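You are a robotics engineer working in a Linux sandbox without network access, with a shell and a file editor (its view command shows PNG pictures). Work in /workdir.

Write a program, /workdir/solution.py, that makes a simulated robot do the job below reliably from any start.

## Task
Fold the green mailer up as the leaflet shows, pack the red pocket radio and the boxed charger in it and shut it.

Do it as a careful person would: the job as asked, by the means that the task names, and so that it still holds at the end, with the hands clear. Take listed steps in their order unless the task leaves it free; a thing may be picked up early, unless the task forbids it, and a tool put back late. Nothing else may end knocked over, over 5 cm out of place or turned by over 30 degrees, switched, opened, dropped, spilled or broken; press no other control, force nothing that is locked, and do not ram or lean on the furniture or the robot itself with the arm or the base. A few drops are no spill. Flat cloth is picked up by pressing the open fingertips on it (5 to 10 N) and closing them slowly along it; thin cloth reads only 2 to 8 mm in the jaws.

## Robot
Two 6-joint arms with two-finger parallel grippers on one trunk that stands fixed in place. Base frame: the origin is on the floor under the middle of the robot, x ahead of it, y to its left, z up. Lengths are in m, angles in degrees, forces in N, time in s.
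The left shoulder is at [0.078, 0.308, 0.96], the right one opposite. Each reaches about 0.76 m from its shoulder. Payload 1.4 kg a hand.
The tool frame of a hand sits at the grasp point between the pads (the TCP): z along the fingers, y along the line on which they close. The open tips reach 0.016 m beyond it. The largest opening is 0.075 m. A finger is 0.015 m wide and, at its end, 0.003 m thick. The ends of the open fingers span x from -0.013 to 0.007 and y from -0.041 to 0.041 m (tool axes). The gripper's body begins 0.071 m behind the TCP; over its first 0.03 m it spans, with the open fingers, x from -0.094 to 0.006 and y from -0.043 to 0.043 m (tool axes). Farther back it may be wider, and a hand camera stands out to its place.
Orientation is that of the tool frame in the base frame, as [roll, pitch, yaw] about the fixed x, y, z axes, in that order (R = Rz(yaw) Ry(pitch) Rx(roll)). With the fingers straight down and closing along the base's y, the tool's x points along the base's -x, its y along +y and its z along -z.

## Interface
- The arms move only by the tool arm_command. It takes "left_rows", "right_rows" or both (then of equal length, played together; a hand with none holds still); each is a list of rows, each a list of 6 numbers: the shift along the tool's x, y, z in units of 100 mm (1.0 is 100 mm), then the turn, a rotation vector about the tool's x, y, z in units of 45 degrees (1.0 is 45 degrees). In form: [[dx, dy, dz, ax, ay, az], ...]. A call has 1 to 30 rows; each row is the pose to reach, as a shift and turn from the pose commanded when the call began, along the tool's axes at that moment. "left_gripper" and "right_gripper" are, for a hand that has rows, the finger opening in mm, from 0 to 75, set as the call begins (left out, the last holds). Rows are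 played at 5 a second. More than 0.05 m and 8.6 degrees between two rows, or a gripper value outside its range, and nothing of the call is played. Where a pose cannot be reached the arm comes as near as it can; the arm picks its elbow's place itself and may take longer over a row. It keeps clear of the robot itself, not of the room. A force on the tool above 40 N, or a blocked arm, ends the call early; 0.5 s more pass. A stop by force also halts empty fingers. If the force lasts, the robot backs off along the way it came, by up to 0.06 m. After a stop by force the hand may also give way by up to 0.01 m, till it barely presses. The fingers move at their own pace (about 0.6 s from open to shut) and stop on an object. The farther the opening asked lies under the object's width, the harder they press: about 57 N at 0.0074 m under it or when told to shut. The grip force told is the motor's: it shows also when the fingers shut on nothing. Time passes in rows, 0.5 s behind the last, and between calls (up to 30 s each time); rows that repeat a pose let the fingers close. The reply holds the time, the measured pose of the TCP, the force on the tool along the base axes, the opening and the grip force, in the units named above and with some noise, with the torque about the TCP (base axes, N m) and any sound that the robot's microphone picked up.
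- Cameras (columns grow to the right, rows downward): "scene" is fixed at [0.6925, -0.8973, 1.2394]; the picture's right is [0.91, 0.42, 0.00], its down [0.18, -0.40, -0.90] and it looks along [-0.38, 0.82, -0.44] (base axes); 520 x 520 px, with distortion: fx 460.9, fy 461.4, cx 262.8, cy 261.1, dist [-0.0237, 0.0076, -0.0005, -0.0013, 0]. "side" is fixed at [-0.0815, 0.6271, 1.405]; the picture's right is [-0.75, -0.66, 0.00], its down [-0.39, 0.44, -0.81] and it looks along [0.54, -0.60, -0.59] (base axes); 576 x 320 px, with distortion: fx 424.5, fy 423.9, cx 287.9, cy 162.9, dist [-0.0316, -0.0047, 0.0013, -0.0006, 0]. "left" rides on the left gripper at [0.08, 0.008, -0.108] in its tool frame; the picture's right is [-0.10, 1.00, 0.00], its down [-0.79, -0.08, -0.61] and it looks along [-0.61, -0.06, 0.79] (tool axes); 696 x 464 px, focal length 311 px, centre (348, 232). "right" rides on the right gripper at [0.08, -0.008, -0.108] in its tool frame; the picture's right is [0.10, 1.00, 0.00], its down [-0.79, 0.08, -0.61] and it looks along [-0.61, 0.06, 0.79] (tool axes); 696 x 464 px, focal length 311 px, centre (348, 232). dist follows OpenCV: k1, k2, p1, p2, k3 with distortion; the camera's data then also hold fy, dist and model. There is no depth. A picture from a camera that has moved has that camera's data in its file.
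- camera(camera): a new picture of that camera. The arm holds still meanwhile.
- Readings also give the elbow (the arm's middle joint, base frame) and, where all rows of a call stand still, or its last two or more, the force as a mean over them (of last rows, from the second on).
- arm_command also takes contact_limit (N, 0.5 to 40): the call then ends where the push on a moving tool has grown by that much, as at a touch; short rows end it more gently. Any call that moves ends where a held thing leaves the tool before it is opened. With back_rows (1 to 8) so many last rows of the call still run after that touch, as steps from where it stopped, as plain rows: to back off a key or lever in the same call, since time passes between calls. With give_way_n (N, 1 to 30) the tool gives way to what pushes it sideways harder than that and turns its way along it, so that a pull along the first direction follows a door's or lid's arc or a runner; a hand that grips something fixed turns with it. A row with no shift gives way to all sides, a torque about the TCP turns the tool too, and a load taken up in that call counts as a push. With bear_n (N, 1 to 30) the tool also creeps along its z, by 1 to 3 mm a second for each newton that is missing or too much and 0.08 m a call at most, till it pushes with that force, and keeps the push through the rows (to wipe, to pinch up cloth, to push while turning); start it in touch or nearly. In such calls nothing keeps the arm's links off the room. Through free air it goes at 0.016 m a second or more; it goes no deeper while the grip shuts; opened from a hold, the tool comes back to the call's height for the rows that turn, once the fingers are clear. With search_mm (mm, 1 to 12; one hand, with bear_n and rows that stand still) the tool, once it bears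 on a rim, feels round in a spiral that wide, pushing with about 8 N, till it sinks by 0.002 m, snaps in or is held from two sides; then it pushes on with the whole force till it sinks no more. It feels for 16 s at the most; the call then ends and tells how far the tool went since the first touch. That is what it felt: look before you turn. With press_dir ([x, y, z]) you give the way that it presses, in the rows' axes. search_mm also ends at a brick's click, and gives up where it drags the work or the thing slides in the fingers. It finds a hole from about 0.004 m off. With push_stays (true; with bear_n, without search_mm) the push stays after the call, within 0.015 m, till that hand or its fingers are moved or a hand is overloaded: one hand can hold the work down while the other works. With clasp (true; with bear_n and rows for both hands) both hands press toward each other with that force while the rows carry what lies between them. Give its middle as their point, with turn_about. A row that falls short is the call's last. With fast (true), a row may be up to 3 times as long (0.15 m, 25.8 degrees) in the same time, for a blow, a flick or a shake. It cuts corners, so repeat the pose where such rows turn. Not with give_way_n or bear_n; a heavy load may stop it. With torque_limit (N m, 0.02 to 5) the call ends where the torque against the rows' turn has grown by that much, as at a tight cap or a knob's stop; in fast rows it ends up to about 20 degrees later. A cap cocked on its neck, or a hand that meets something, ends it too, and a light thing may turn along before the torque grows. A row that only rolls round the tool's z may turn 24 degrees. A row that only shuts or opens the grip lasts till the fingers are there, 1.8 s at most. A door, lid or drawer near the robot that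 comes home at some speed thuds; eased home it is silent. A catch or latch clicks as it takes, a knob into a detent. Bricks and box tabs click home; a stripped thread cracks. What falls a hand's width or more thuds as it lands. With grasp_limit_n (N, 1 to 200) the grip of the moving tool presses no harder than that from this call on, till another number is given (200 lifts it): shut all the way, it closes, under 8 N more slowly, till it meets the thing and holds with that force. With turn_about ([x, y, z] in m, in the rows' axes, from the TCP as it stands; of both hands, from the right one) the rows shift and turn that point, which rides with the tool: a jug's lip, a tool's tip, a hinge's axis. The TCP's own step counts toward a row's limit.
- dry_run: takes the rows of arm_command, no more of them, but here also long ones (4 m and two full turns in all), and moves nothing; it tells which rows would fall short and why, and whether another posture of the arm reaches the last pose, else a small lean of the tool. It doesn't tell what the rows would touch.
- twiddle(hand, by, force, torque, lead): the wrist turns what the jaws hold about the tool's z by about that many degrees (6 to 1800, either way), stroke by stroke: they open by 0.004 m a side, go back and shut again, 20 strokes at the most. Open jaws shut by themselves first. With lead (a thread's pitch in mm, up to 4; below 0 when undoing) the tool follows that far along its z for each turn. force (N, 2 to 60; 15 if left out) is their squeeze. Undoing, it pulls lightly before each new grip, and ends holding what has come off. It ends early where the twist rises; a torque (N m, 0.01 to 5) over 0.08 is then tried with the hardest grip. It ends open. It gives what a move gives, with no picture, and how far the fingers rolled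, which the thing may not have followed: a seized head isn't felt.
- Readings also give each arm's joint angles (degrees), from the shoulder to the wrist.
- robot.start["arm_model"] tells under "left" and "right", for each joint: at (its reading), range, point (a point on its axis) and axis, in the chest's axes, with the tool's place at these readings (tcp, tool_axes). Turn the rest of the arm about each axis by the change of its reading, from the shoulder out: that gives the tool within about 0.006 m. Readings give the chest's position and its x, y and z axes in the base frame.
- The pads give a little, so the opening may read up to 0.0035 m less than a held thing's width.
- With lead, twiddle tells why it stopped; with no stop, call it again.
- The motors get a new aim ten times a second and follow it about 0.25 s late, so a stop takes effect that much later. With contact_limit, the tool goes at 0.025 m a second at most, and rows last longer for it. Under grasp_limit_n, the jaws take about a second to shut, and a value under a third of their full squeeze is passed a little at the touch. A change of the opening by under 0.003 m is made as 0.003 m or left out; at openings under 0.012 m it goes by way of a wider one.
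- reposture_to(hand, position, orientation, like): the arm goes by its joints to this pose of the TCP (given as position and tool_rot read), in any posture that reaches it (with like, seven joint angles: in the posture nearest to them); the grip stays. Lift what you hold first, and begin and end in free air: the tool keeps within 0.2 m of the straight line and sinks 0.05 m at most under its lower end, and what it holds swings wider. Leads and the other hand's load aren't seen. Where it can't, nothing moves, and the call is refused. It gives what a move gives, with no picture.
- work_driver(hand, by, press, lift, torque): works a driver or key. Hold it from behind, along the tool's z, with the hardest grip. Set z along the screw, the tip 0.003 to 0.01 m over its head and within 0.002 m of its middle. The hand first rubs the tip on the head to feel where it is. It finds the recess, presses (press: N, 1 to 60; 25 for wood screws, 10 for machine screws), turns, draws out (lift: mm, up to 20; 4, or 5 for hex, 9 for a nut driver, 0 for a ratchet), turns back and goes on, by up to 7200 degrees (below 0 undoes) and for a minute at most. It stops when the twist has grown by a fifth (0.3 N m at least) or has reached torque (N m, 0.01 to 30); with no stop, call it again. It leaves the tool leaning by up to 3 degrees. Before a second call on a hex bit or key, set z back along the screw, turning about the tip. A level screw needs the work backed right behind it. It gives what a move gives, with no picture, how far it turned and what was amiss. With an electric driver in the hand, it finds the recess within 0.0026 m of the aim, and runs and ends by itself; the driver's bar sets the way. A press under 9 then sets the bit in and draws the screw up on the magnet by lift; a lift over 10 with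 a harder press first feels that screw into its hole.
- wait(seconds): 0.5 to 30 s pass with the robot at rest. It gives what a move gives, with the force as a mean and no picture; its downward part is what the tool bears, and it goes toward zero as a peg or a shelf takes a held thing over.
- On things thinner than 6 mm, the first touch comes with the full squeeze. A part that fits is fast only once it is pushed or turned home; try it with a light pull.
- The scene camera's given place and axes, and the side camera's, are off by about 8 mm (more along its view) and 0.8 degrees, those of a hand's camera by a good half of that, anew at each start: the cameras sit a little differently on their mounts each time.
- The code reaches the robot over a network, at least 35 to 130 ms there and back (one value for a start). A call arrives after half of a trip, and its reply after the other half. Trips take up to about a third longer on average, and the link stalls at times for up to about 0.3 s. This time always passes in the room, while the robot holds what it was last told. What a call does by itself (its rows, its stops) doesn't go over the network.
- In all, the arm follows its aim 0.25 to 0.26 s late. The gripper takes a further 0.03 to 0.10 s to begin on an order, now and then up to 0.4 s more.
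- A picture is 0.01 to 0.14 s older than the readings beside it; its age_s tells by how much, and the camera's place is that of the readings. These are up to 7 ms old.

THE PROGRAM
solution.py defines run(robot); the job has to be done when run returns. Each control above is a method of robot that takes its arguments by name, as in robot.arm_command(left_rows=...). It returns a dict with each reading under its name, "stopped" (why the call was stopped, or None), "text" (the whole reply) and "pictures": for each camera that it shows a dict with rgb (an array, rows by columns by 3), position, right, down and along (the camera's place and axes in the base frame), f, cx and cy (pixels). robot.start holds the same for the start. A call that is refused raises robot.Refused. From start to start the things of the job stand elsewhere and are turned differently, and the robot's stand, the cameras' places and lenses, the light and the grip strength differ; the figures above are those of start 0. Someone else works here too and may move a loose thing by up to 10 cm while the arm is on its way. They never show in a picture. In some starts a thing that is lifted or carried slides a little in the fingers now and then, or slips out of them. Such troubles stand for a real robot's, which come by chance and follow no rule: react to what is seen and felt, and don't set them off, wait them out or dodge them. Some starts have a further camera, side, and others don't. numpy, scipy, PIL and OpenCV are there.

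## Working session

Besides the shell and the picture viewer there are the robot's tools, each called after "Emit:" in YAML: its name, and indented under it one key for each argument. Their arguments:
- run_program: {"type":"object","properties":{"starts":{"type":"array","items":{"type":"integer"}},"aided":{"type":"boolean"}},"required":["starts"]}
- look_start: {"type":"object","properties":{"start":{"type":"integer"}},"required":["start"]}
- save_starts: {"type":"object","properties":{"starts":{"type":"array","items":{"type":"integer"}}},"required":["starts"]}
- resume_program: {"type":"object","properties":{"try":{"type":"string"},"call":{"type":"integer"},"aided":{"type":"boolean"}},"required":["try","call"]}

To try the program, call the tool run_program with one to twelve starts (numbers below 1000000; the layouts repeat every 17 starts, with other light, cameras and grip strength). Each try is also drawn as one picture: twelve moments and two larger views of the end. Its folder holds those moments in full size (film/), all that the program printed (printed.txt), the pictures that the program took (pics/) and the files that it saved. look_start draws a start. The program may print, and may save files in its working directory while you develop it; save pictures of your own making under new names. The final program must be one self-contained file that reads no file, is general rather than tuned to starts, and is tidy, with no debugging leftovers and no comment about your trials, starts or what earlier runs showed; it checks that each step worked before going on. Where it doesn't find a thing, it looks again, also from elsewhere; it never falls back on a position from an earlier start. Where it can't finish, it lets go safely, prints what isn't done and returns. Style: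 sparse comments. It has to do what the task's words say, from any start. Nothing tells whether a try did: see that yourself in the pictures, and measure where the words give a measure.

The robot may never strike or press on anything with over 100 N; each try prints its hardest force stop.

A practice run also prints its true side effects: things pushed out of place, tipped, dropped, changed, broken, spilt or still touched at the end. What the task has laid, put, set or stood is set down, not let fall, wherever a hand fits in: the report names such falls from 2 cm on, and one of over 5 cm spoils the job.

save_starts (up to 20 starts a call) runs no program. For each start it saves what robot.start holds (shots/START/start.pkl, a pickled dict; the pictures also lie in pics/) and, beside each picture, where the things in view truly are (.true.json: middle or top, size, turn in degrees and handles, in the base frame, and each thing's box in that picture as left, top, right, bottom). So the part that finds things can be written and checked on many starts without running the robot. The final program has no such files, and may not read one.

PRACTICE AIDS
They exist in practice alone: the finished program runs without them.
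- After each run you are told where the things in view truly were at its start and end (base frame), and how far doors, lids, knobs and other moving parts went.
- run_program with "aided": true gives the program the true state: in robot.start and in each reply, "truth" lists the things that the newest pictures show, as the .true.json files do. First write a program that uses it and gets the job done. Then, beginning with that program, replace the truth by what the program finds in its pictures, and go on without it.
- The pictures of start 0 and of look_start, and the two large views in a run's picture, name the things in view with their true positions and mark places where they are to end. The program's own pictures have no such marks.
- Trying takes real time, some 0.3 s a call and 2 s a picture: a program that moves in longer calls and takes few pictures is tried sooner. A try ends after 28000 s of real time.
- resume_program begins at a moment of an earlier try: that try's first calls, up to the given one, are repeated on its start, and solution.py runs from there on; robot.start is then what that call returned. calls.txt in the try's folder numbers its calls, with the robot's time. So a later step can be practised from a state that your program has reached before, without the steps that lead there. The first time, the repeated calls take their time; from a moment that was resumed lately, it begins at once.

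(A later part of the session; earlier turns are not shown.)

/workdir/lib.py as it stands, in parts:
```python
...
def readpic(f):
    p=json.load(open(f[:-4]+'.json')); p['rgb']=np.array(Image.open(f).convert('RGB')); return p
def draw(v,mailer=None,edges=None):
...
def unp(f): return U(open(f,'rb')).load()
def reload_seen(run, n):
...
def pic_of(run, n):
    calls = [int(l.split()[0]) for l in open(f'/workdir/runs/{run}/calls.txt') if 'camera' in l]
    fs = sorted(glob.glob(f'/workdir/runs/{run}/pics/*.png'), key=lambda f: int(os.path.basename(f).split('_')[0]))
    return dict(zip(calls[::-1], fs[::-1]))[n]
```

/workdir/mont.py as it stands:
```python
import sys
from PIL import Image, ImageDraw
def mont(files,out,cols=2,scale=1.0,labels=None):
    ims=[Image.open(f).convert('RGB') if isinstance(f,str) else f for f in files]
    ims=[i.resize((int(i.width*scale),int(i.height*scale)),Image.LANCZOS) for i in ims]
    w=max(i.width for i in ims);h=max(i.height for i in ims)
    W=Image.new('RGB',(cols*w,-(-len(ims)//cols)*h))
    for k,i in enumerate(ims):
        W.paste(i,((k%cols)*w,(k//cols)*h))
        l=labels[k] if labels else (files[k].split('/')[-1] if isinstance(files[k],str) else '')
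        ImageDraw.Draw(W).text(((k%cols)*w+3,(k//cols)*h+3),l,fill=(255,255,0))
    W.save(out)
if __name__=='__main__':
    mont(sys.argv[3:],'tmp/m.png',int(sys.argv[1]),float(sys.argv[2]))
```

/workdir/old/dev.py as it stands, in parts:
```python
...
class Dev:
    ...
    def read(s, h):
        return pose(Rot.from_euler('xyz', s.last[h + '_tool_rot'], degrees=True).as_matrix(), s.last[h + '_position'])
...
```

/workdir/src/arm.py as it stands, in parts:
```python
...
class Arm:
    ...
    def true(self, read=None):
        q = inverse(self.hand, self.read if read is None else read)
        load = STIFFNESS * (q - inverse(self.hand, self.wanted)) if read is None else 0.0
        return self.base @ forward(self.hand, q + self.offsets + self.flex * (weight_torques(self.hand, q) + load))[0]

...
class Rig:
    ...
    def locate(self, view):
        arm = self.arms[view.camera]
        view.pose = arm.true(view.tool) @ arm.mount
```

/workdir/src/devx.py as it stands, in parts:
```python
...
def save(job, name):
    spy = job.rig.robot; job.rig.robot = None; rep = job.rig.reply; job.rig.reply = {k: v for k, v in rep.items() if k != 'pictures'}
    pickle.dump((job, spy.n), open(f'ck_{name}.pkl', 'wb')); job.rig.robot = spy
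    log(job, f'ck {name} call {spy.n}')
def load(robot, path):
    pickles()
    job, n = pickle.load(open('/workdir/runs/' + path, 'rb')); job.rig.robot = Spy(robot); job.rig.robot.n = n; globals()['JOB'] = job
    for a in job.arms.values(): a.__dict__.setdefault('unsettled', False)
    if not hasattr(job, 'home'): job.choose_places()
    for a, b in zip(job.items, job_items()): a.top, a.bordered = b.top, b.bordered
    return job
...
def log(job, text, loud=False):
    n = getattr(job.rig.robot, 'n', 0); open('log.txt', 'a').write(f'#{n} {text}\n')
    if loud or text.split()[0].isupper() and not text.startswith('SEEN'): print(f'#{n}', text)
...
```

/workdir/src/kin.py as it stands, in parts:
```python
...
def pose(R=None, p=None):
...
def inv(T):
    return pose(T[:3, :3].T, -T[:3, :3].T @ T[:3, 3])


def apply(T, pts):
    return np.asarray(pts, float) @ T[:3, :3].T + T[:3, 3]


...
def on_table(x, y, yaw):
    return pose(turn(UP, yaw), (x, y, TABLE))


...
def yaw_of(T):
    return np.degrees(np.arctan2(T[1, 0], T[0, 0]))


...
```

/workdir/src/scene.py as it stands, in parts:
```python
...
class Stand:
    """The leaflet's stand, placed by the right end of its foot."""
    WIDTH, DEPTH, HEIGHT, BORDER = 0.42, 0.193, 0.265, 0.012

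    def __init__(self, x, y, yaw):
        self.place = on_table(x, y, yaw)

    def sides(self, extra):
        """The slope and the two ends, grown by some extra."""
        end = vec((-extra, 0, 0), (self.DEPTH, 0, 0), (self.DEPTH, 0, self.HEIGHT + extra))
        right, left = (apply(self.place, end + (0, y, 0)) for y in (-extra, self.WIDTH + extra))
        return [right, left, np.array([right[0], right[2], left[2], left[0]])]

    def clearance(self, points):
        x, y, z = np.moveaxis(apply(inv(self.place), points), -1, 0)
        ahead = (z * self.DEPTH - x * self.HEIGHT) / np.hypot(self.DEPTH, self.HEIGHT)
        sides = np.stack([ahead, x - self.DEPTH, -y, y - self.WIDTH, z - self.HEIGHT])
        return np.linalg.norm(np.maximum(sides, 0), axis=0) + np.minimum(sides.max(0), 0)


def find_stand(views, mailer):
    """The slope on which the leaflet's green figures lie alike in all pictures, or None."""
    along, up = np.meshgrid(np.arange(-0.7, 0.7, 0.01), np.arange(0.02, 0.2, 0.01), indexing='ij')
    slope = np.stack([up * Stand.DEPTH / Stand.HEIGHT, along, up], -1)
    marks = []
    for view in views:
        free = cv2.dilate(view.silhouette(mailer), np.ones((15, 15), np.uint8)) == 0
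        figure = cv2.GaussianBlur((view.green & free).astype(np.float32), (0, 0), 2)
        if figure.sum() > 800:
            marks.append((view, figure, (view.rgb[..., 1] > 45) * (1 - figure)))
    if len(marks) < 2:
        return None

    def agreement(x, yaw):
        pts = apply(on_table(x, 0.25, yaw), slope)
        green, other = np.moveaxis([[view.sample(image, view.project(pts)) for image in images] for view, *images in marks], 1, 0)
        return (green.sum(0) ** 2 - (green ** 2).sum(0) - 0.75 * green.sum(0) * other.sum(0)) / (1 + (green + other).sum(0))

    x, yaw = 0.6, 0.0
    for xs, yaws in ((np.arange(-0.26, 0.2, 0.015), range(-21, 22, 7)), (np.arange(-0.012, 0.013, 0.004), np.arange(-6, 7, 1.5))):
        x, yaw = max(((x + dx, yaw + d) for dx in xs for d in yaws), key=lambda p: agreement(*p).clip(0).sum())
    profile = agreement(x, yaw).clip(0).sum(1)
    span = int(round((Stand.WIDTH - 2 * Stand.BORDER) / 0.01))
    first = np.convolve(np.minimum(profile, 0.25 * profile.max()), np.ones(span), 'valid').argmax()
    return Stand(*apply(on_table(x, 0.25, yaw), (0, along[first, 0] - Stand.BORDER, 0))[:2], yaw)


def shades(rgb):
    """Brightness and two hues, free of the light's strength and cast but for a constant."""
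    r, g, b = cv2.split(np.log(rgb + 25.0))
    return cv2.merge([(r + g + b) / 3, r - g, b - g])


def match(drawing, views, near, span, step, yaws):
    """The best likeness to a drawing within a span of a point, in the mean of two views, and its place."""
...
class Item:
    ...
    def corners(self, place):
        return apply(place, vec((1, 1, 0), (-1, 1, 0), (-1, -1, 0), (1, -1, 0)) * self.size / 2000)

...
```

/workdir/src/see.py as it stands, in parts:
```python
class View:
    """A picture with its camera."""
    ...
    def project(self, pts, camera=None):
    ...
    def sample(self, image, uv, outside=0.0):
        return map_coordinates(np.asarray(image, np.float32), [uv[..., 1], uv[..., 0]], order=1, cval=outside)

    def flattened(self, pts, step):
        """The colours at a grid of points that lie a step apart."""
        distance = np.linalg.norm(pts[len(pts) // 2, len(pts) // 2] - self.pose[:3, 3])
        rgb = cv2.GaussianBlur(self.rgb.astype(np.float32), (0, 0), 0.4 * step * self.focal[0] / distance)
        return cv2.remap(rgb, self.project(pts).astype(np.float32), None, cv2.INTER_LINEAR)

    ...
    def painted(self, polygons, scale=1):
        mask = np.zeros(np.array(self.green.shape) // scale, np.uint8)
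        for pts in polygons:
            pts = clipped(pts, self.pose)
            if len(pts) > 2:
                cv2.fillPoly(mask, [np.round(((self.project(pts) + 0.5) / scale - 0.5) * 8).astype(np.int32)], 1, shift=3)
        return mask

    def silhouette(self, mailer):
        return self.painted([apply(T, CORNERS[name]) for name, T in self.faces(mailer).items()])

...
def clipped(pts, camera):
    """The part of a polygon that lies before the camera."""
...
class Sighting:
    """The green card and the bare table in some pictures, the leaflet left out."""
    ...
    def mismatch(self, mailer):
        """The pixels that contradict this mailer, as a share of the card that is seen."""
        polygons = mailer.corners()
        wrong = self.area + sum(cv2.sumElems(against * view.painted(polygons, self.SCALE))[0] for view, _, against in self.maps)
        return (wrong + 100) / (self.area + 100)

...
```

```bash
cd /workdir && cat lib.py | head -40; sed -n 14,22p runs/080_start41/log.txt | cut -c1-200; grep -E "^#(5[5-9]|6[0-9]|46[5-9]|4[78][0-9]) " runs/080_start41/trace.txt | cut -c1-170; grep camera runs/080_start41/calls.txt | awk '{print $1}' | tr '\n' ' ' | tail -c 400; ls runs/080_start41/pics | grep png | tail -42 | tr '\n' ' '
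```

```text
import glob,json,pickle,sys,time,os
from PIL import Image
from mont import mont
for f in ('kin','card','arm','see','scene','calib','job','setting','walls','steps','shut','main','devx'): exec(open(f'/workdir/src/{f}.py').read())
np.set_printoptions(suppress=True,precision=2,linewidth=200)
def readpic(f):
    p=json.load(open(f[:-4]+'.json')); p['rgb']=np.array(Image.open(f).convert('RGB')); return p
def draw(v,mailer=None,edges=None):
    im=v.rgb.copy()
    if mailer is not None:
        for n,T in v.faces(mailer).items():
            pts=clipped(apply(T,CORNERS[n]),v.pose)
            if len(pts)>2: cv2.polylines(im,[np.round(v.project(pts)*8).astype(np.int32)],True,(255,0,255),1,cv2.LINE_AA,3)
    if edges is not None:
        for u in edges.uv: cv2.circle(im,(int(u[0]+.5),int(u[1]+.5)),1,(255,255,0),-1)
    return Image.fromarray(im)
class U(pickle.Unpickler):
    def find_class(s,m,n): return globals()[n] if m=='<run_path>' else super().find_class(m,n)
def unp(f): return U(open(f,'rb')).load()
def reload_seen(run, n):
    cams, before, after, creases, stand, truth = unp(f'/workdir/runs/{run}/seen_{n}.pkl')
    calls = [int(l.split()[0]) for l in open(f'/workdir/runs/{run}/calls.txt') if 'camera' in l]
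    fs = sorted(glob.glob(f'/workdir/runs/{run}/pics/*.png'), key=lambda f: int(os.path.basename(f).split('_')[0]))
    of = dict(zip(calls[::-1], fs[::-1])); views = []
    for k, (c, P) in enumerate(cams):
        f = of[n - len(cams) + 1 + k]; assert c in f, f
        v = View(readpic(f), c); v.pose = P; views.append(v)
    return views, before, after, creases, stand, truth
def show_fit(views, m, out='tmp/m.png'):
    im = Image.new('RGB', (696 * len(views), 464)); [im.paste(draw(v, m), (696 * i, 0)) for i, v in enumerate(views)]; im.save('/workdir/' + out)
def pic_of(run, n):
    calls = [int(l.split()[0]) for l in open(f'/workdir/runs/{run}/calls.txt') if 'camera' in l]
    fs = sorted(glob.glob(f'/workdir/runs/{run}/pics/*.png'), key=lambda f: int(os.path.basename(f).split('_')[0]))
    return dict(zip(calls[::-1], fs[::-1]))[n]
#76 ck 2 call 76
#76 --- placing the blank t177
#86 SEEN [331. -88.] 170 moved [ -4. -43.] -10 mis 0.253>0.101 err [-11.0, -1.0, 0] 
#94 SEEN [337. -48.] 180 moved [ 2. -3.] -0 mis 0.104>0.076 err [-12.0, -1.0, 0] 
#112 cal [338. -51.] 179 err (array([-11.3,  -3.7]), np.float64(-0.6)) rms 0.75 n 16
#112 ck 3 call 112
#112 --- the front and back walls t274
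#118 push 2.0 floor -0.1 [  21.3 -114.6    0.4] other 5.1
#119 push 3.2 floor -0.1 [  19.1 -108.8    0.2] other 4.6
#55 let_go<set_down<put_aside r n5 tip[287, -461, 827] dq[0.3, 0.0, -0.1, 0.0, -0.3, 0.4] F[-1, 2, 0] w75
#56 travel<pick_up<clear_table l n14 tip[277, 226, 837] dq[-0.0, -0.5, 0.2, 0.0, 0.0, -0.2] F[-1, 1, -1] w75 | r n14 tip[270, -428, 912] dq[0.2, 0.0, 0.4, -0.1, 0.1, 0.2]
#58 pick_up<clear_table<run l n5 tip[276, 227, 775] dq[0.1, 0.1, 0.4, -0.2, 0.2, 0.1] F[0, 0, -1] w75
#59 pick_up<clear_table<run l n6 tip[280, 224, 747] dq[0.2, 0.3, -0.1, 0.1, 0.2, 0.1] F[-1, 0, 1] w75
#60 pick_up<clear_table<run l n8 tip[279, 225, 746] dq[0.1, 0.3, 0.2, -0.2, 0.1, -0.0] F[0, 0, 0] w48
#61 pick_up<clear_table<run l n4 tip[279, 225, 782] dq[0.2, 0.1, -0.5, 0.6, 0.1, -0.1] F[1, 0, -1] w48
#62 put_aside<clear_table<run l n19 tip[277, 370, 780] dq[0.3, 0.4, -0.3, 0.0, 0.2, 0.2] F[0, -1, 0] w48
#63 set_down<put_aside<clear_table l n7 tip[274, 370, 745] dq[0.0, -0.2, 0.5, -0.4, 0.2, 0.1] F[0, 0, 2] w48
#64 let_go<set_down<put_aside l n4 tip[273, 370, 744] dq[0.0, 0.5, -0.0, 0.1, 0.2, 0.1] F[0, 0, 0] w74
#65 let_go<set_down<put_aside l n5 tip[276, 373, 825] dq[-0.2, 0.2, -0.1, -0.1, 0.2, -0.0] F[0, 0, 0] w74
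#66 travel<clear_table<run l n8 tip[272, 429, 916] dq[0.3, -0.2, -0.2, 0.3, 0.1, 0.0] F[0, 0, -1] w74 | r n8 tip[269, -428, 912] dq[0.2, -0.0, 0.4, 0.3, 0.1, 0.1] F[0, 0,
#67 travel<<lambda><attempt l n14 tip[181, 126, 953] dq[-0.3, 0.5, -0.4, -0.2, 0.0, -0.2] F[2, 0, -1] w74 | r n14 tip[131, -265, 954] dq[-3.9, 0.3, -0.2, -0.1, -0.7, -2.8
#69 mend<play<move l n2 tip[177, 129, 952] dq[-0.0, -0.0, 0.3, 0.0, -0.1, 0.2] F[0, 0, 0] w74
#466 travel<bring<<lambda> l n14 tip[273, 433, 914] dq[-0.6, 0.6, -0.4, -0.2, -0.2, -0.6] F[-2, -2, -1] w74 | r n14 tip[271, -430, 912] dq[-0.1, -0.1, 0.6, -0.6, 0.0, -0.
#467 travel<pick_up<bring l n8 tip[273, 371, 834] dq[-0.3, 0.5, -0.1, -0.2, 0.0, -0.2] F[0, 1, 0] w74 | r n8 tip[272, -430, 914] dq[-0.1, -0.1, 0.1, -0.2, 0.0, -0.1] F[-1
#469 travel<views_of<seek l n14 tip[244, 297, 849] dq[-0.5, -0.0, -0.5, 0.4, -0.0, -0.5] F[1, 0, 0] w74
#471 travel<seek<pick_up l n14 tip[273, 430, 916] dq[0.2, 0.2, -0.6, 0.5, 0.1, 0.0] F[-1, -2, -1] w74 | r n14 tip[271, -430, 914] dq[0.0, -0.2, 0.1, -0.0, 0.1, 0.0] F[1, 
#472 travel<views_of<seek l n14 tip[231, 279, 848] dq[-0.0, -1.0, 0.4, 0.3, 0.0, -0.0] F[2, 0, 1] w74
#474 travel<seek<pick_up l n14 tip[271, 432, 916] dq[-0.5, 0.2, -0.6, 0.6, -0.2, -0.7] F[-2, -1, -1] w74 | r n14 tip[271, -430, 914] dq[-0.0, -0.2, 0.1, 0.1, 0.0, 0.0] F[
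#475 travel<views_of<seek l n14 tip[408, 274, 848] dq[-0.1, 0.2, -0.6, 0.3, 0.1, 0.0] F[-3, 0, 0] w74
#477 travel<views_of<seek l n20 tip[373, 155, 845] dq[-0.1, -0.2, 0.6, -0.4, 0.1, 0.1] F[2, -1, 0] w74
#479 travel<seek<pick_up l n14 tip[273, 431, 913] dq[0.0, 0.2, 0.1, -0.5, -0.0, 0.1] F[0, 0, -1] w74 | r n14 tip[271, -430, 915] dq[0.0, -0.1, 0.0, 0.1, -0.0, 0.0] F[0, 0
#480 travel<views_of<seek l n14 tip[239, 341, 846] dq[0.0, 0.2, 0.1, -0.2, 0.0, 0.0] F[1, 1, 0] w74
#482 travel<seek<pick_up l n14 tip[270, 430, 916] dq[-0.1, -0.1, -0.3, 0.7, 0.1, -0.1] F[-2, -1, -2] w74 | r n14 tip[272, -430, 915] dq[0.0, -0.1, -0.1, 0.2, -0.0, -0.0] 
#483 travel<views_of<seek l n8 tip[374, 464, 849] dq[-0.0, 0.0, -0.5, 0.2, 0.0, 0.0] F[-1, 0, 0] w74
#485 travel<views_of<seek l n20 tip[408, 346, 847] dq[-0.2, -0.4, 0.4, -0.1, -0.1, -0.2] F[1, 1, 0] w74
#487 travel<pick_up<bring l n14 tip[272, 371, 836] dq[-0.2, -0.2, 0.2, -0.0, 0.1, -0.0] F[3, 0, 0] w74
#488 travel<pick_up<bring l n8 tip[285, 342, 837] dq[-0.3, 0.1, -0.4, 0.2, 0.0, -0.0] F[-1, 1, 0] w74 | r n8 tip[272, -430, 915] dq[0.1, -0.1, -0.1, 0.1, -0.0, 0.0] F[0, 
5 6 8 9 11 12 14 15 17 19 21 23 25 27 29 32 34 36 38 40 42 45 47 57 70 71 75 76 85 86 93 94 97 99 101 103 106 108 110 112 143 144 158 159 180 181 190 191 209 210 212 213 221 222 240 241 259 260 278 279 292 293 328 329 350 355 366 367 402 403 420 431 432 434 435 443 444 447 462 464 465 468 470 473 476 478 481 484 486 489 492 495 497 500 503 505 508 511 513 516 519 521 524 526 529 531 397_left.png 402_left.png 413_left.png 414_right.png 451_left.png 452_right.png 470_right.png 482_left.png 483_right.png 485_left.png 486_right.png 494_left.png 495_right.png 498_right.png 514_right.png 516_left.png 517_right.png 520_left.png 522_left.png 525_left.png 528_left.png 531_left.png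 534_left.png 537_left.png 539_left.png 542_left.png 545_left.png 548_left.png 550_left.png 554_left.png 557_left.png 559_left.png 562_right.png 565_right.png 567_right.png 570_right.png 574_right.png 576_right.png 579_left.png 581_left.png 584_left.png 586_left.png 
```

```bash
cd /workdir && cat > t40.py <<'E'
from lib import *
run=sys.argv[1]; ns=list(map(int,sys.argv[2:]))
ims=[Image.open(pic_of(run,n)).convert('RGB') for n in ns]
cols=min(3,len(ims)) if len(ims)!=4 else 2; W,H=(464,309) if cols==3 else (696,464)
out=Image.new('RGB',(W*cols,H*((len(ims)+cols-1)//cols)))
for i,im in enumerate(ims): out.paste(im.resize((W,H)),(W*(i%cols),H*(i//cols)))
out.save('tmp/m.png')
E
python3 t40.py 080_start41 57 468 470 473 486 489
```

```text
(no output)
```

View /workdir/tmp/m.png

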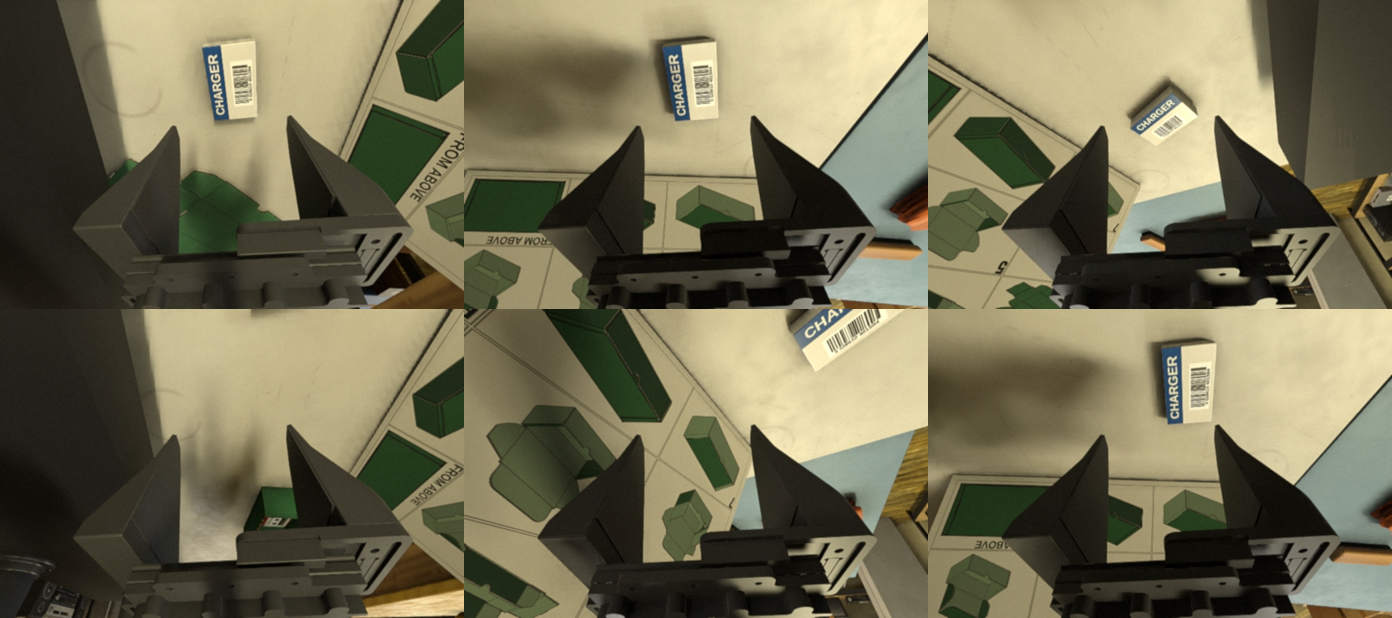

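```bash
cd /workdir && cat > t41.py <<'E'
from lib import *
run,n=sys.argv[1],int(sys.argv[2])
views,before,after,creases,stand,truth=reload_seen(run,n)
s=Sighting(views,before,stand)
im=Image.new('RGB',(696*len(views),464))
for i,(v,card,ag) in enumerate(s.maps):
    a=np.array(draw(v,after if len(sys.argv)<4 else before))
    m=cv2.resize((card&(v.painted(after.corners(),2)==0)).astype(np.uint8),a.shape[1::-1],interpolation=cv2.INTER_NEAREST)>0
    a[m]=(255,255,0)
    for pts in stand.sides(0.03):
        pts=clipped(pts,v.pose)
        if len(pts)>2: cv2.polylines(a,[np.round(v.project(pts)).astype(np.int32)],True,(0,255,255),1)
    im.paste(Image.fromarray(a),(696*i,0))
im.save('tmp/m.png'); print(s.mismatch(before),s.mismatch(after))
E
python3 t41.py 080_start41 71
```

```text
0.3228127398311589 0.3350920951650038
```

View /workdir/tmp/m.png

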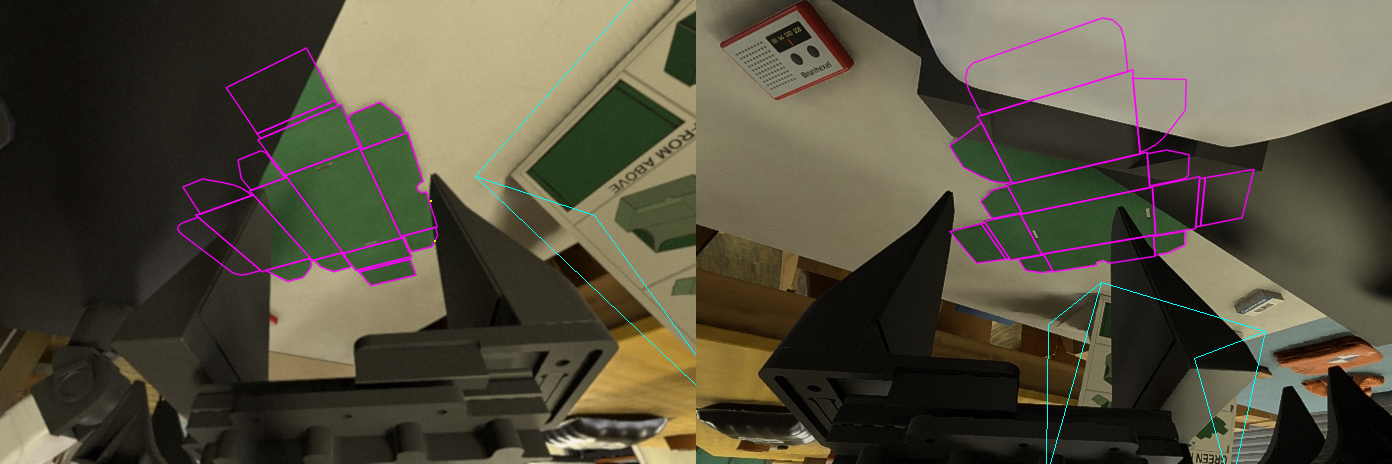

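```bash
cd /workdir && ls shots | tr '\n' ' '; python3 - <<'E'
import json,glob
for s in range(17):
    for f in sorted(glob.glob(f'/workdir/shots/{s}/pics/*.true.json')+glob.glob(f'/workdir/shots/{s}/*.true.json')):
        t=json.load(open(f)); t=t if isinstance(t,list) else t.get('things',t)
        l=[x for x in t if 'leaflet' in x['name']]
        if l: print(s,{k:v for k,v in l[0].items() if k in('centre','size','yaw','tilt','top')}); break
E
grep -h "stand \[" runs/0[6-8]*/log.txt | wc -l; for d in runs/0[6-8]*; do [ -f $d/views.pkl ] && echo $d $(grep -h "stand \[" $d/log.txt | cut -d' ' -f2-14); done
```

```text
0 1 10 11 12 13 14 15 16 2 3 4 5 6 7 8 9 0 {'centre': [0.622, 0.309, 0.873], 'size': [0.42, 0.193, 0.265], 'yaw': -86.0, 'tilt': 0}
11 {'centre': [0.66, 0.366, 0.873], 'size': [0.42, 0.193, 0.265], 'yaw': -82.0, 'tilt': 0}
12 {'centre': [0.683, 0.267, 0.873], 'size': [0.42, 0.193, 0.265], 'yaw': -95.0, 'tilt': 0}
15 {'centre': [0.654, 0.356, 0.873], 'size': [0.42, 0.193, 0.265], 'yaw': -96.0, 'tilt': 0}
16
runs/066_start24 table [0.12, 0.67, -0.68, 0.57] stand [0.445, 0.081] 10 A [0.335, -0.06] W
runs/066_start30 table [0.18, 0.74, -0.68, 0.58] stand [0.524, 0.158] 0 A [0.38, -0.02] W
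runs/076_start34 table [0.29, 0.85, -0.72, 0.53] stand [0.551, 0.079] 6 A [0.38, -0.02] W
runs/076_start40 table [0.32, 0.89, -0.67, 0.58] stand [0.644, 0.108] 0 A [0.39, -0.02] W
runs/076_start48 table [0.18, 0.74, -0.8, 0.67] stand [0.428, 0.219] -11 A [0.335, -0.02] W
runs/078_start40 table [0.32, 0.89, -0.67, 0.58] stand [0.644, 0.108] 0 A [0.39, -0.02] W
runs/078_start41 table [0.12, 0.67, -0.8, 0.57] stand [0.437, 0.1] 8 A [0.335, -0.04] W
runs/078_start48 table [0.18, 0.74, -0.8, 0.68] stand [0.427, 0.209] -10 A [0.335, -0.02] W
runs/080_start35 table [0.28, 0.85, -0.63, 0.63] stand [0.571, 0.2] -15 A [0.38, -0.035] W
runs/080_start36 table [0.16, 0.69, -0.72, 0.53] stand [0.49, 0.118] 0 A [0.38, -0.035] W
runs/080_start39 table [0.23, 0.8, -0.72, 0.53] stand [0.582, 0.018] 2 A [0.38, -0.065] W
runs/080_start40 table [0.32, 0.89, -0.66, 0.58] stand [0.644, 0.108] 0 A [0.39, -0.035] W
runs/080_start41 table [0.12, 0.67, -0.8, 0.57] stand [0.437, 0.1] 8 A [0.335, -0.045] W
runs/080_start42 table [0.15, 0.69, -0.52, 0.73] stand [0.385, 0.175] -24 A [0.335, -0.035] W
runs/080_start44 table [0.21, 0.77, -0.72, 0.53] stand [0.491, -0.041] -21 A [0.38, -0.075] W
runs/080_start48 table [0.18, 0.74, -0.8, 0.67] stand [0.427, 0.209] -10 A [0.335, -0.035] W
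```

```bash
cd /workdir && python3 - <<'E'
import json,glob
for s in range(17):
    got=None
    for f in sorted(glob.glob(f'/workdir/shots/{s}/**/*.true.json',recursive=True)):
        t=json.load(open(f)); t=t if isinstance(t,list) else t.get('things',t)
        l=[x for x in t if 'leaflet' in x['name'] and 'centre' in x]
        if l: got=l[0]
    print(s,got and (got['centre'][:2],got['yaw']))
E
cat > t42.py <<'E'
from lib import *
run=sys.argv[1]
views,m=unp(f'runs/{run}/views.pkl'); t=time.time(); st=find_stand(views,m); print(st.place[:2,3],yaw_of(st.place),time.time()-t,len(views))
ims=[]
for v in views:
    a=v.rgb.copy()
    for pts in st.sides(0):
        pts=clipped(pts,v.pose)
        if len(pts)>2: cv2.polylines(a,[np.round(v.project(pts)).astype(np.int32)],True,(255,0,255),2)
    ims.append(Image.fromarray(a))
ims=ims[:8:2]+ims[8:][:8]
out=Image.new('RGB',(348*4,232*3))
for i,im in enumerate(ims): out.paste(im.resize((348,232)),(348*(i%4),232*(i//4)))
out.save('tmp/m.png')
E
python3 t42.py 080_start44
```

```text
0 ([0.622, 0.309], -86.0)
1 None
2 None
3 None
4 None
5 None
6 None
7 None
8 None
9 None
10 None
11 ([0.66, 0.366], -82.0)
12 ([0.683, 0.267], -95.0)
13 None
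14 None
15 ([0.654, 0.356], -96.0)
16 None
[ 0.49 -0.04] -21.0 2.6954307556152344 18
```

View /workdir/tmp/m.png

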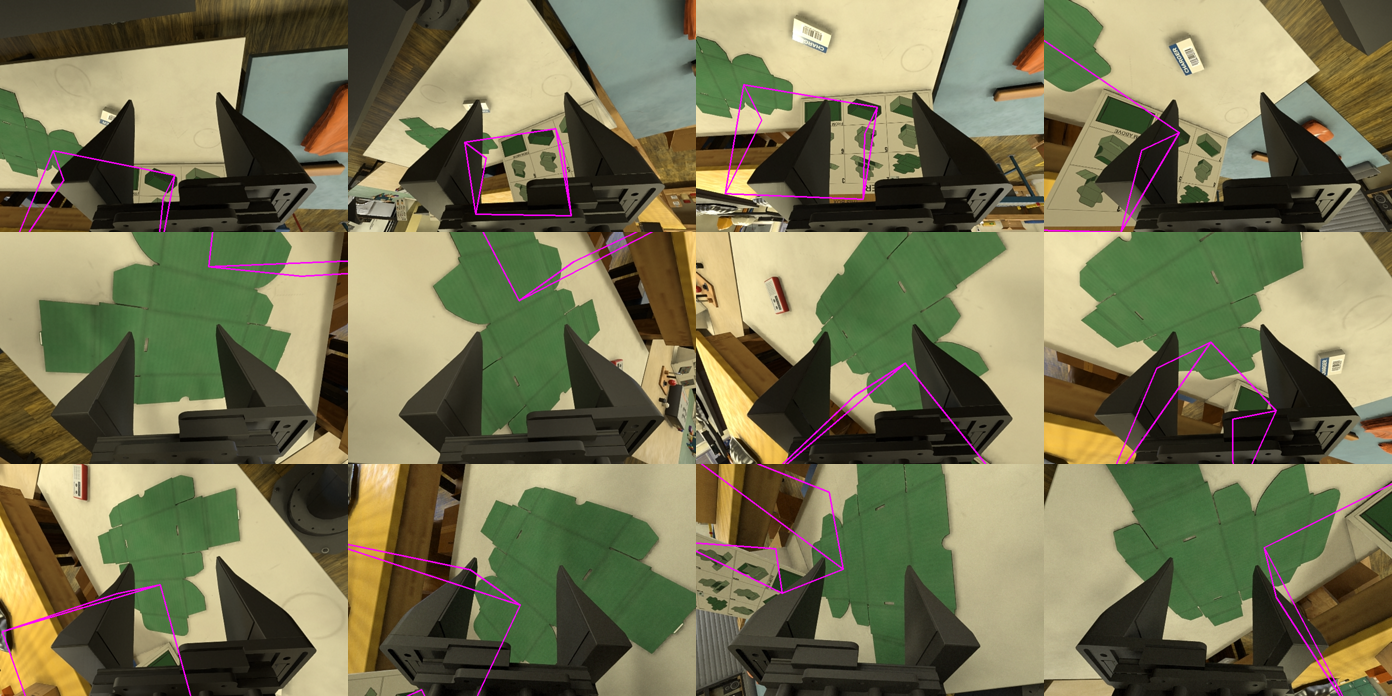

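```bash
cd /workdir && ls runs/*/views.pkl | tr '\n' ' '; cat > t43.py <<'E'
from lib import *
out=[]
for run,st in (('076_start34',(0.545,0.090,4)),('080_start40',(0.644,0.108,0)),('080_start36',(0.49,0.118,0)),('080_start39',(0.582,0.018,2))):
    views,m=unp(f'runs/{run}/views.pkl'); S=Stand(*st)
    up,along=np.meshgrid(np.arange(0.29,-0.02,-0.0015),np.arange(0.45,-0.03,-0.0015),indexing='ij')
    pts=apply(S.place,np.stack([up*Stand.DEPTH/Stand.HEIGHT,along,up],-1))
    acc=0;w=0
    for v in views:
        rgb=cv2.remap(v.rgb.astype(np.float32),v.project(pts).astype(np.float32),None,cv2.INTER_LINEAR)
        ok=v.sample((v.green|v.plain|(v.rgb[...,1]>70)).astype(np.float32),v.project(pts))*(apply(inv(v.pose),pts)[...,2]>0.05)
        d=np.linalg.norm(pts-v.pose[:3,3],axis=-1); ok=ok/d**6
        acc=acc+rgb*ok[...,None]; w=w+ok
    out.append((acc/(w[...,None]+1e-6)).astype(np.uint8))
Image.fromarray(np.vstack([np.hstack(out[:2]),np.hstack(out[2:])])).resize((1280,828)).save('tmp/m.png')
E
python3 t43.py
```

```text
runs/066_start24/views.pkl runs/066_start30/views.pkl runs/076_start34/views.pkl runs/076_start40/views.pkl runs/076_start48/views.pkl runs/078_start40/views.pkl runs/078_start41/views.pkl runs/078_start48/views.pkl runs/080_start35/views.pkl runs/080_start36/views.pkl runs/080_start39/views.pkl runs/080_start40/views.pkl runs/080_start41/views.pkl runs/080_start42/views.pkl runs/080_start44/views.pkl runs/080_start48/views.pkl 
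```

View /workdir/tmp/m.png

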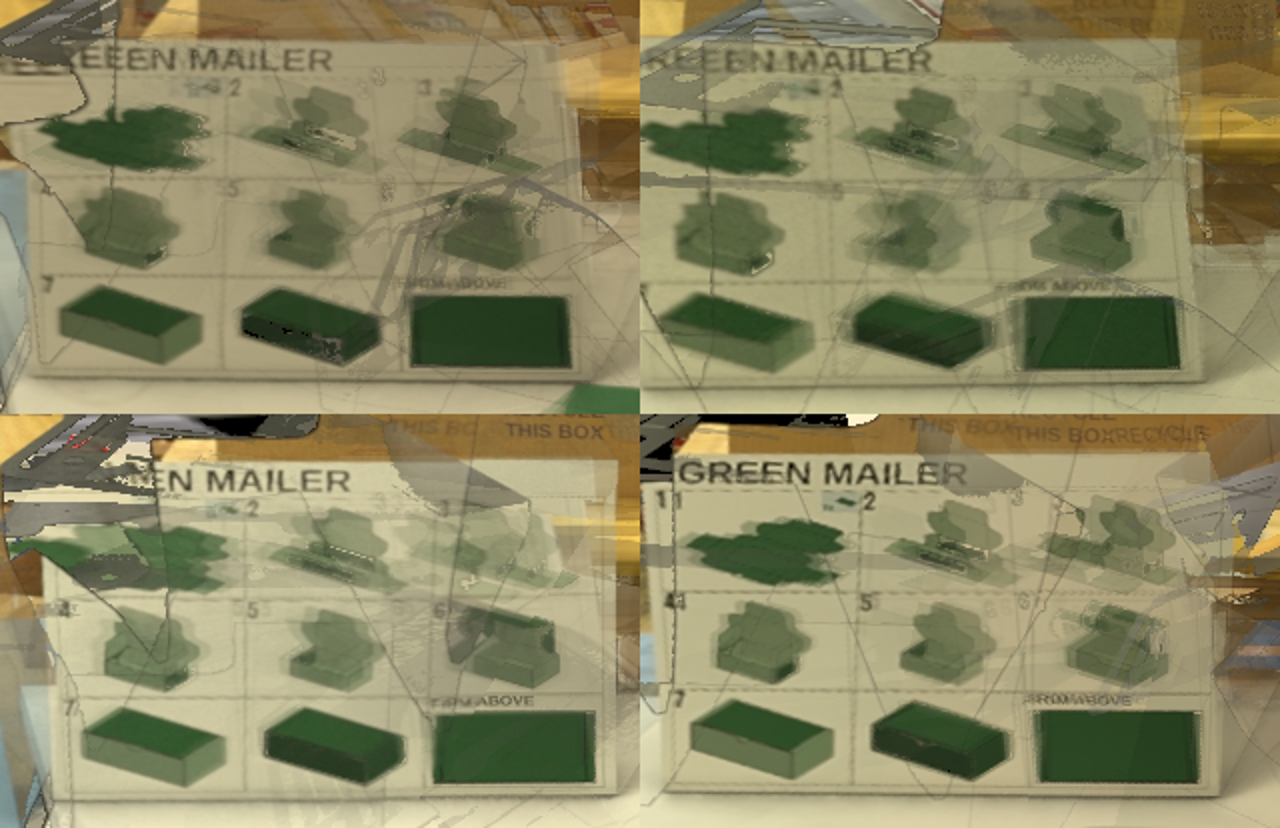

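```bash
cd /workdir && cp -r src src_080 && python3 - <<'E'
import re
s=open('src/scene.py').read()
a=s.index('def find_stand'); b=s.index('def shades')
new='''def find_stand(views, mailer):
    """The slope on which the pictures show the leaflet's three rows of three green figures, or None."""
    step = 0.005
    along, up = np.meshgrid(np.arange(-0.7, 0.7, step), np.arange(0.005, 0.23, step), indexing='ij')
    slope = np.stack([up * Stand.DEPTH / Stand.HEIGHT, along, up], -1)
    figures = np.zeros((round(Stand.WIDTH / step), up.shape[1]), np.float32)
    for middle, (height, half_width, half_height, weight) in product((0.078, 0.21, 0.344), Stand.ROWS):
        inside = (np.abs(along - along[0, 0] - middle) < half_width) & (np.abs(up - height) < half_height)
        figures += weight * inside[:len(figures)]
    figures -= figures.mean()
    marks = []
    for view in views:
        free = cv2.dilate(view.silhouette(mailer), np.ones((15, 15), np.uint8)) == 0
        if (view.green & free).sum() > 800:
            marks.append((view, cv2.GaussianBlur((view.green & free).astype(np.float32) - 0.5 * view.plain, (0, 0), 2)))

    def likeness(x, yaw):
        pts = apply(on_table(x, 0.25, yaw), slope)
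        shown = sum(view.sample(image, view.project(pts)) for view, image in marks)
        scores = cv2.matchTemplate(shown.astype(np.float32), figures, cv2.TM_CCORR)[:, 0] / np.sum(figures ** 2)
        return scores.max(), x, yaw, along[scores.argmax(), 0]

    best = 0.0, 0.6, 0.0, 0.0
    for xs, yaws in ((np.arange(-0.26, 0.2, 0.02), range(-24, 25, 8)), (np.arange(-0.016, 0.017, 0.004), np.arange(-6, 7, 1.5))):
        best = max((likeness(best[1] + dx, best[2] + d) for dx, d in product(xs, yaws) if marks), default=best)
    score, x, yaw, first = best
    globals()['STAND_SCORE'] = score  #D
    return Stand(*apply(on_table(x, 0.25, yaw), (0, first, 0))[:2], yaw) if score > 0.5 else None


'''
s=s[:a]+new+s[b:]
s=s.replace("    WIDTH, DEPTH, HEIGHT, BORDER = 0.42, 0.193, 0.265, 0.012\n","    WIDTH, DEPTH, HEIGHT = 0.42, 0.193, 0.265\n    ROWS = (0.042, 0.054, 0.026, 1.0), (0.119, 0.035, 0.028, 0.5), (0.19, 0.045, 0.02, 0.5)\n")
open('src/scene.py','w').write(s)
E
cat > t44.py <<'E'
from lib import *
ims=[]
for f in sorted(glob.glob('runs/*/views.pkl')):
    if len(sys.argv)>1 and not any(a in f for a in sys.argv[1:]): continue
    views,m=unp(f); t=time.time(); S=find_stand(views,m); print(f[5:-10],(S.place[:2,3]*1000).round(),round(yaw_of(S.place)),round(float(STAND_SCORE),2),round(time.time()-t,1))
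    up,along=np.meshgrid(np.arange(0.29,-0.02,-0.0015),np.arange(0.45,-0.03,-0.0015),indexing='ij')
    pts=apply(S.place,np.stack([up*Stand.DEPTH/Stand.HEIGHT,along,up],-1))
    acc=0;w=0
    for v in views:
        rgb=cv2.remap(v.rgb.astype(np.float32),v.project(pts).astype(np.float32),None,cv2.INTER_LINEAR)
        ok=v.sample((v.green|v.plain|(v.rgb[...,1]>70)).astype(np.float32),v.project(pts))*(apply(inv(v.pose),pts)[...,2]>0.05)
        d=np.linalg.norm(pts-v.pose[:3,3],axis=-1); ok=ok/d**6
        acc=acc+rgb*ok[...,None]; w=w+ok
    a=(acc/(w[...,None]+1e-6)).astype(np.uint8).copy(); cv2.rectangle(a,(20,17),(300,193),(255,0,255),1); ims.append(a)
while len(ims)%4: ims.append(ims[0]*0)
Image.fromarray(np.vstack([np.hstack(ims[i:i+4]) for i in range(0,len(ims),4)])).save('tmp/m.png')
E
python3 t44.py
```

```text
Traceback (most recent call last):
  File "/workdir/t44.py", line 5, in <module>
    views,m=unp(f); t=time.time(); S=find_stand(views,m); print(f[5:-10],(S.place[:2,3]*1000).round(),round(yaw_of(S.place)),round(float(STAND_SCORE),2),round(time.time()-t,1))
                                                                                                                                         ^^^^^^^^^^^
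NameError: name 'STAND_SCORE' is not defined
```

View /workdir/tmp/m.png

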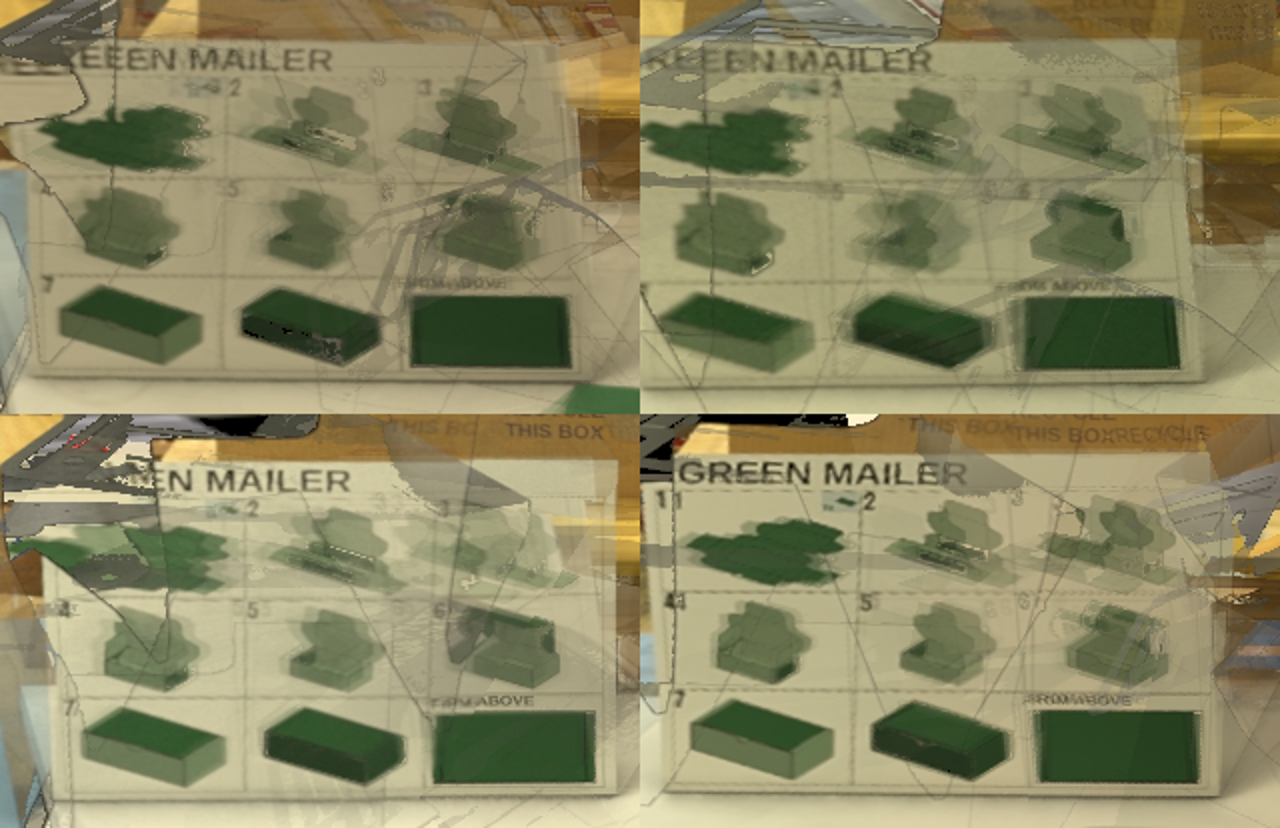

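```bash
cd /workdir && sed -i 's/float(STAND_SCORE)/float(find_stand.__globals__["STAND_SCORE"])/' t44.py && python3 t44.py
```

```text
066_start24 [434.  91.] 6 4.25 3.0
066_start30 [520. 140.] 0 5.37 4.3
076_start34 [544.  95.] 3 5.15 5.8
076_start40 [640. 140.] 0 4.9 3.2
076_start48 [425. 235.] -13 3.27 2.9
078_start40 [640. 140.] 0 4.81 3.1
078_start41 [438.  92.] 8 3.59 2.7
078_start48 [425. 235.] -13 2.99 2.4
080_start35 [574. 191.] -10 4.69 3.2
080_start36 [484. 105.] 0 5.07 4.0
080_start39 [576.  35.] 0 5.21 4.0
080_start40 [640. 140.] 0 4.88 3.3
080_start41 [438.  92.] 8 3.59 3.0
080_start42 [476. 295.] 0 4.11 3.0
080_start44 [560. 100.] 0 3.72 3.2
080_start48 [425. 235.] -13 2.97 2.3
```

View /workdir/tmp/m.png

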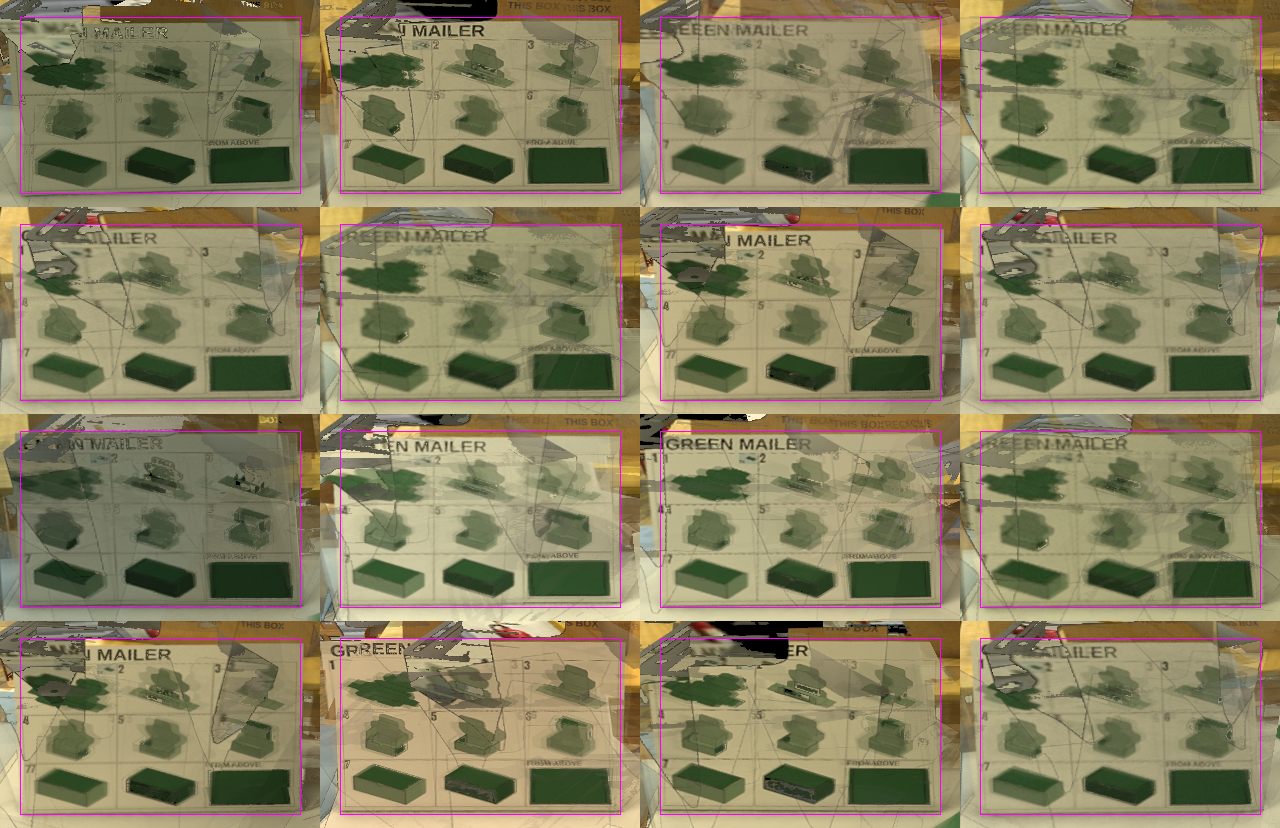

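```bash
cd /workdir && cat > t45.py <<'E'
from lib import *
import re
def look_of(run,n,job):
    f=pic_of(run,n); cam='left' if 'left' in f else 'right' if 'right' in f else None
    if not cam: return None
    v=View(readpic(f),cam); v.tool=v.pose@inv(job.arms[cam].stated_mount); job.rig.locate(v); return v
def cases():
    for d in sorted(glob.glob('runs/0[78]*_start*')):
        run=d[5:]
        if not os.path.exists(d+'/views.pkl'): continue
        for l in open(d+'/log.txt'):
            m=re.match(r'#(\d+) (radio|charger) \[ *(-?\d+)\. +(-?\d+)\.\] (-?\d+) \[(.*?)\] err',l)
            if m and int(m[1])>45 or m and os.path.exists(d+'/ck_1.pkl') and int(m[1])>unp(d+'/ck_1.pkl')[1]:
                n=int(m[1]); cks=[unp(f) for f in glob.glob(d+'/ck_[0-9].pkl')]; job=max([c for c in cks if c[1]<=n],key=lambda c:c[1])[0]
                if run=='080_start41' and n==487: n,P=468,on_table(0.272,0.371,-161)
                else: P=on_table(int(m[3])/1000,int(m[4])/1000,int(m[5]))
                try: v=look_of(run,n,job)
                except KeyError: continue
                yield run,n,m[2],P,v,job
if __name__=='__main__':
    C=list(cases()); pickle.dump(C,open('tmp/cases.pkl','wb')); ims={'radio':[],'charger':[]}
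    for run,n,name,P,v,job in C:
        h=0.018 if name=='radio' else 0.017
        x,y=np.meshgrid(np.arange(-60,60.1,.5),np.arange(-38,38.1,.5)); pts=apply(P,np.stack([x/1000,y/1000,0*x+h],-1))
        ims[name].append(v.flattened(pts,0.0005).clip(0,255).astype(np.uint8))
    rows=[]
    for name in ims:
        L=ims[name][:10]; print(name,len(ims[name]))
        while len(L)%5: L.append(L[0]*0)
        rows+=[np.hstack(L[i:i+5]) for i in range(0,len(L),5)]
    Image.fromarray(np.vstack(rows)).save('tmp/m.png')
E
python3 t45.py
```

```text
radio 19
charger 15
```

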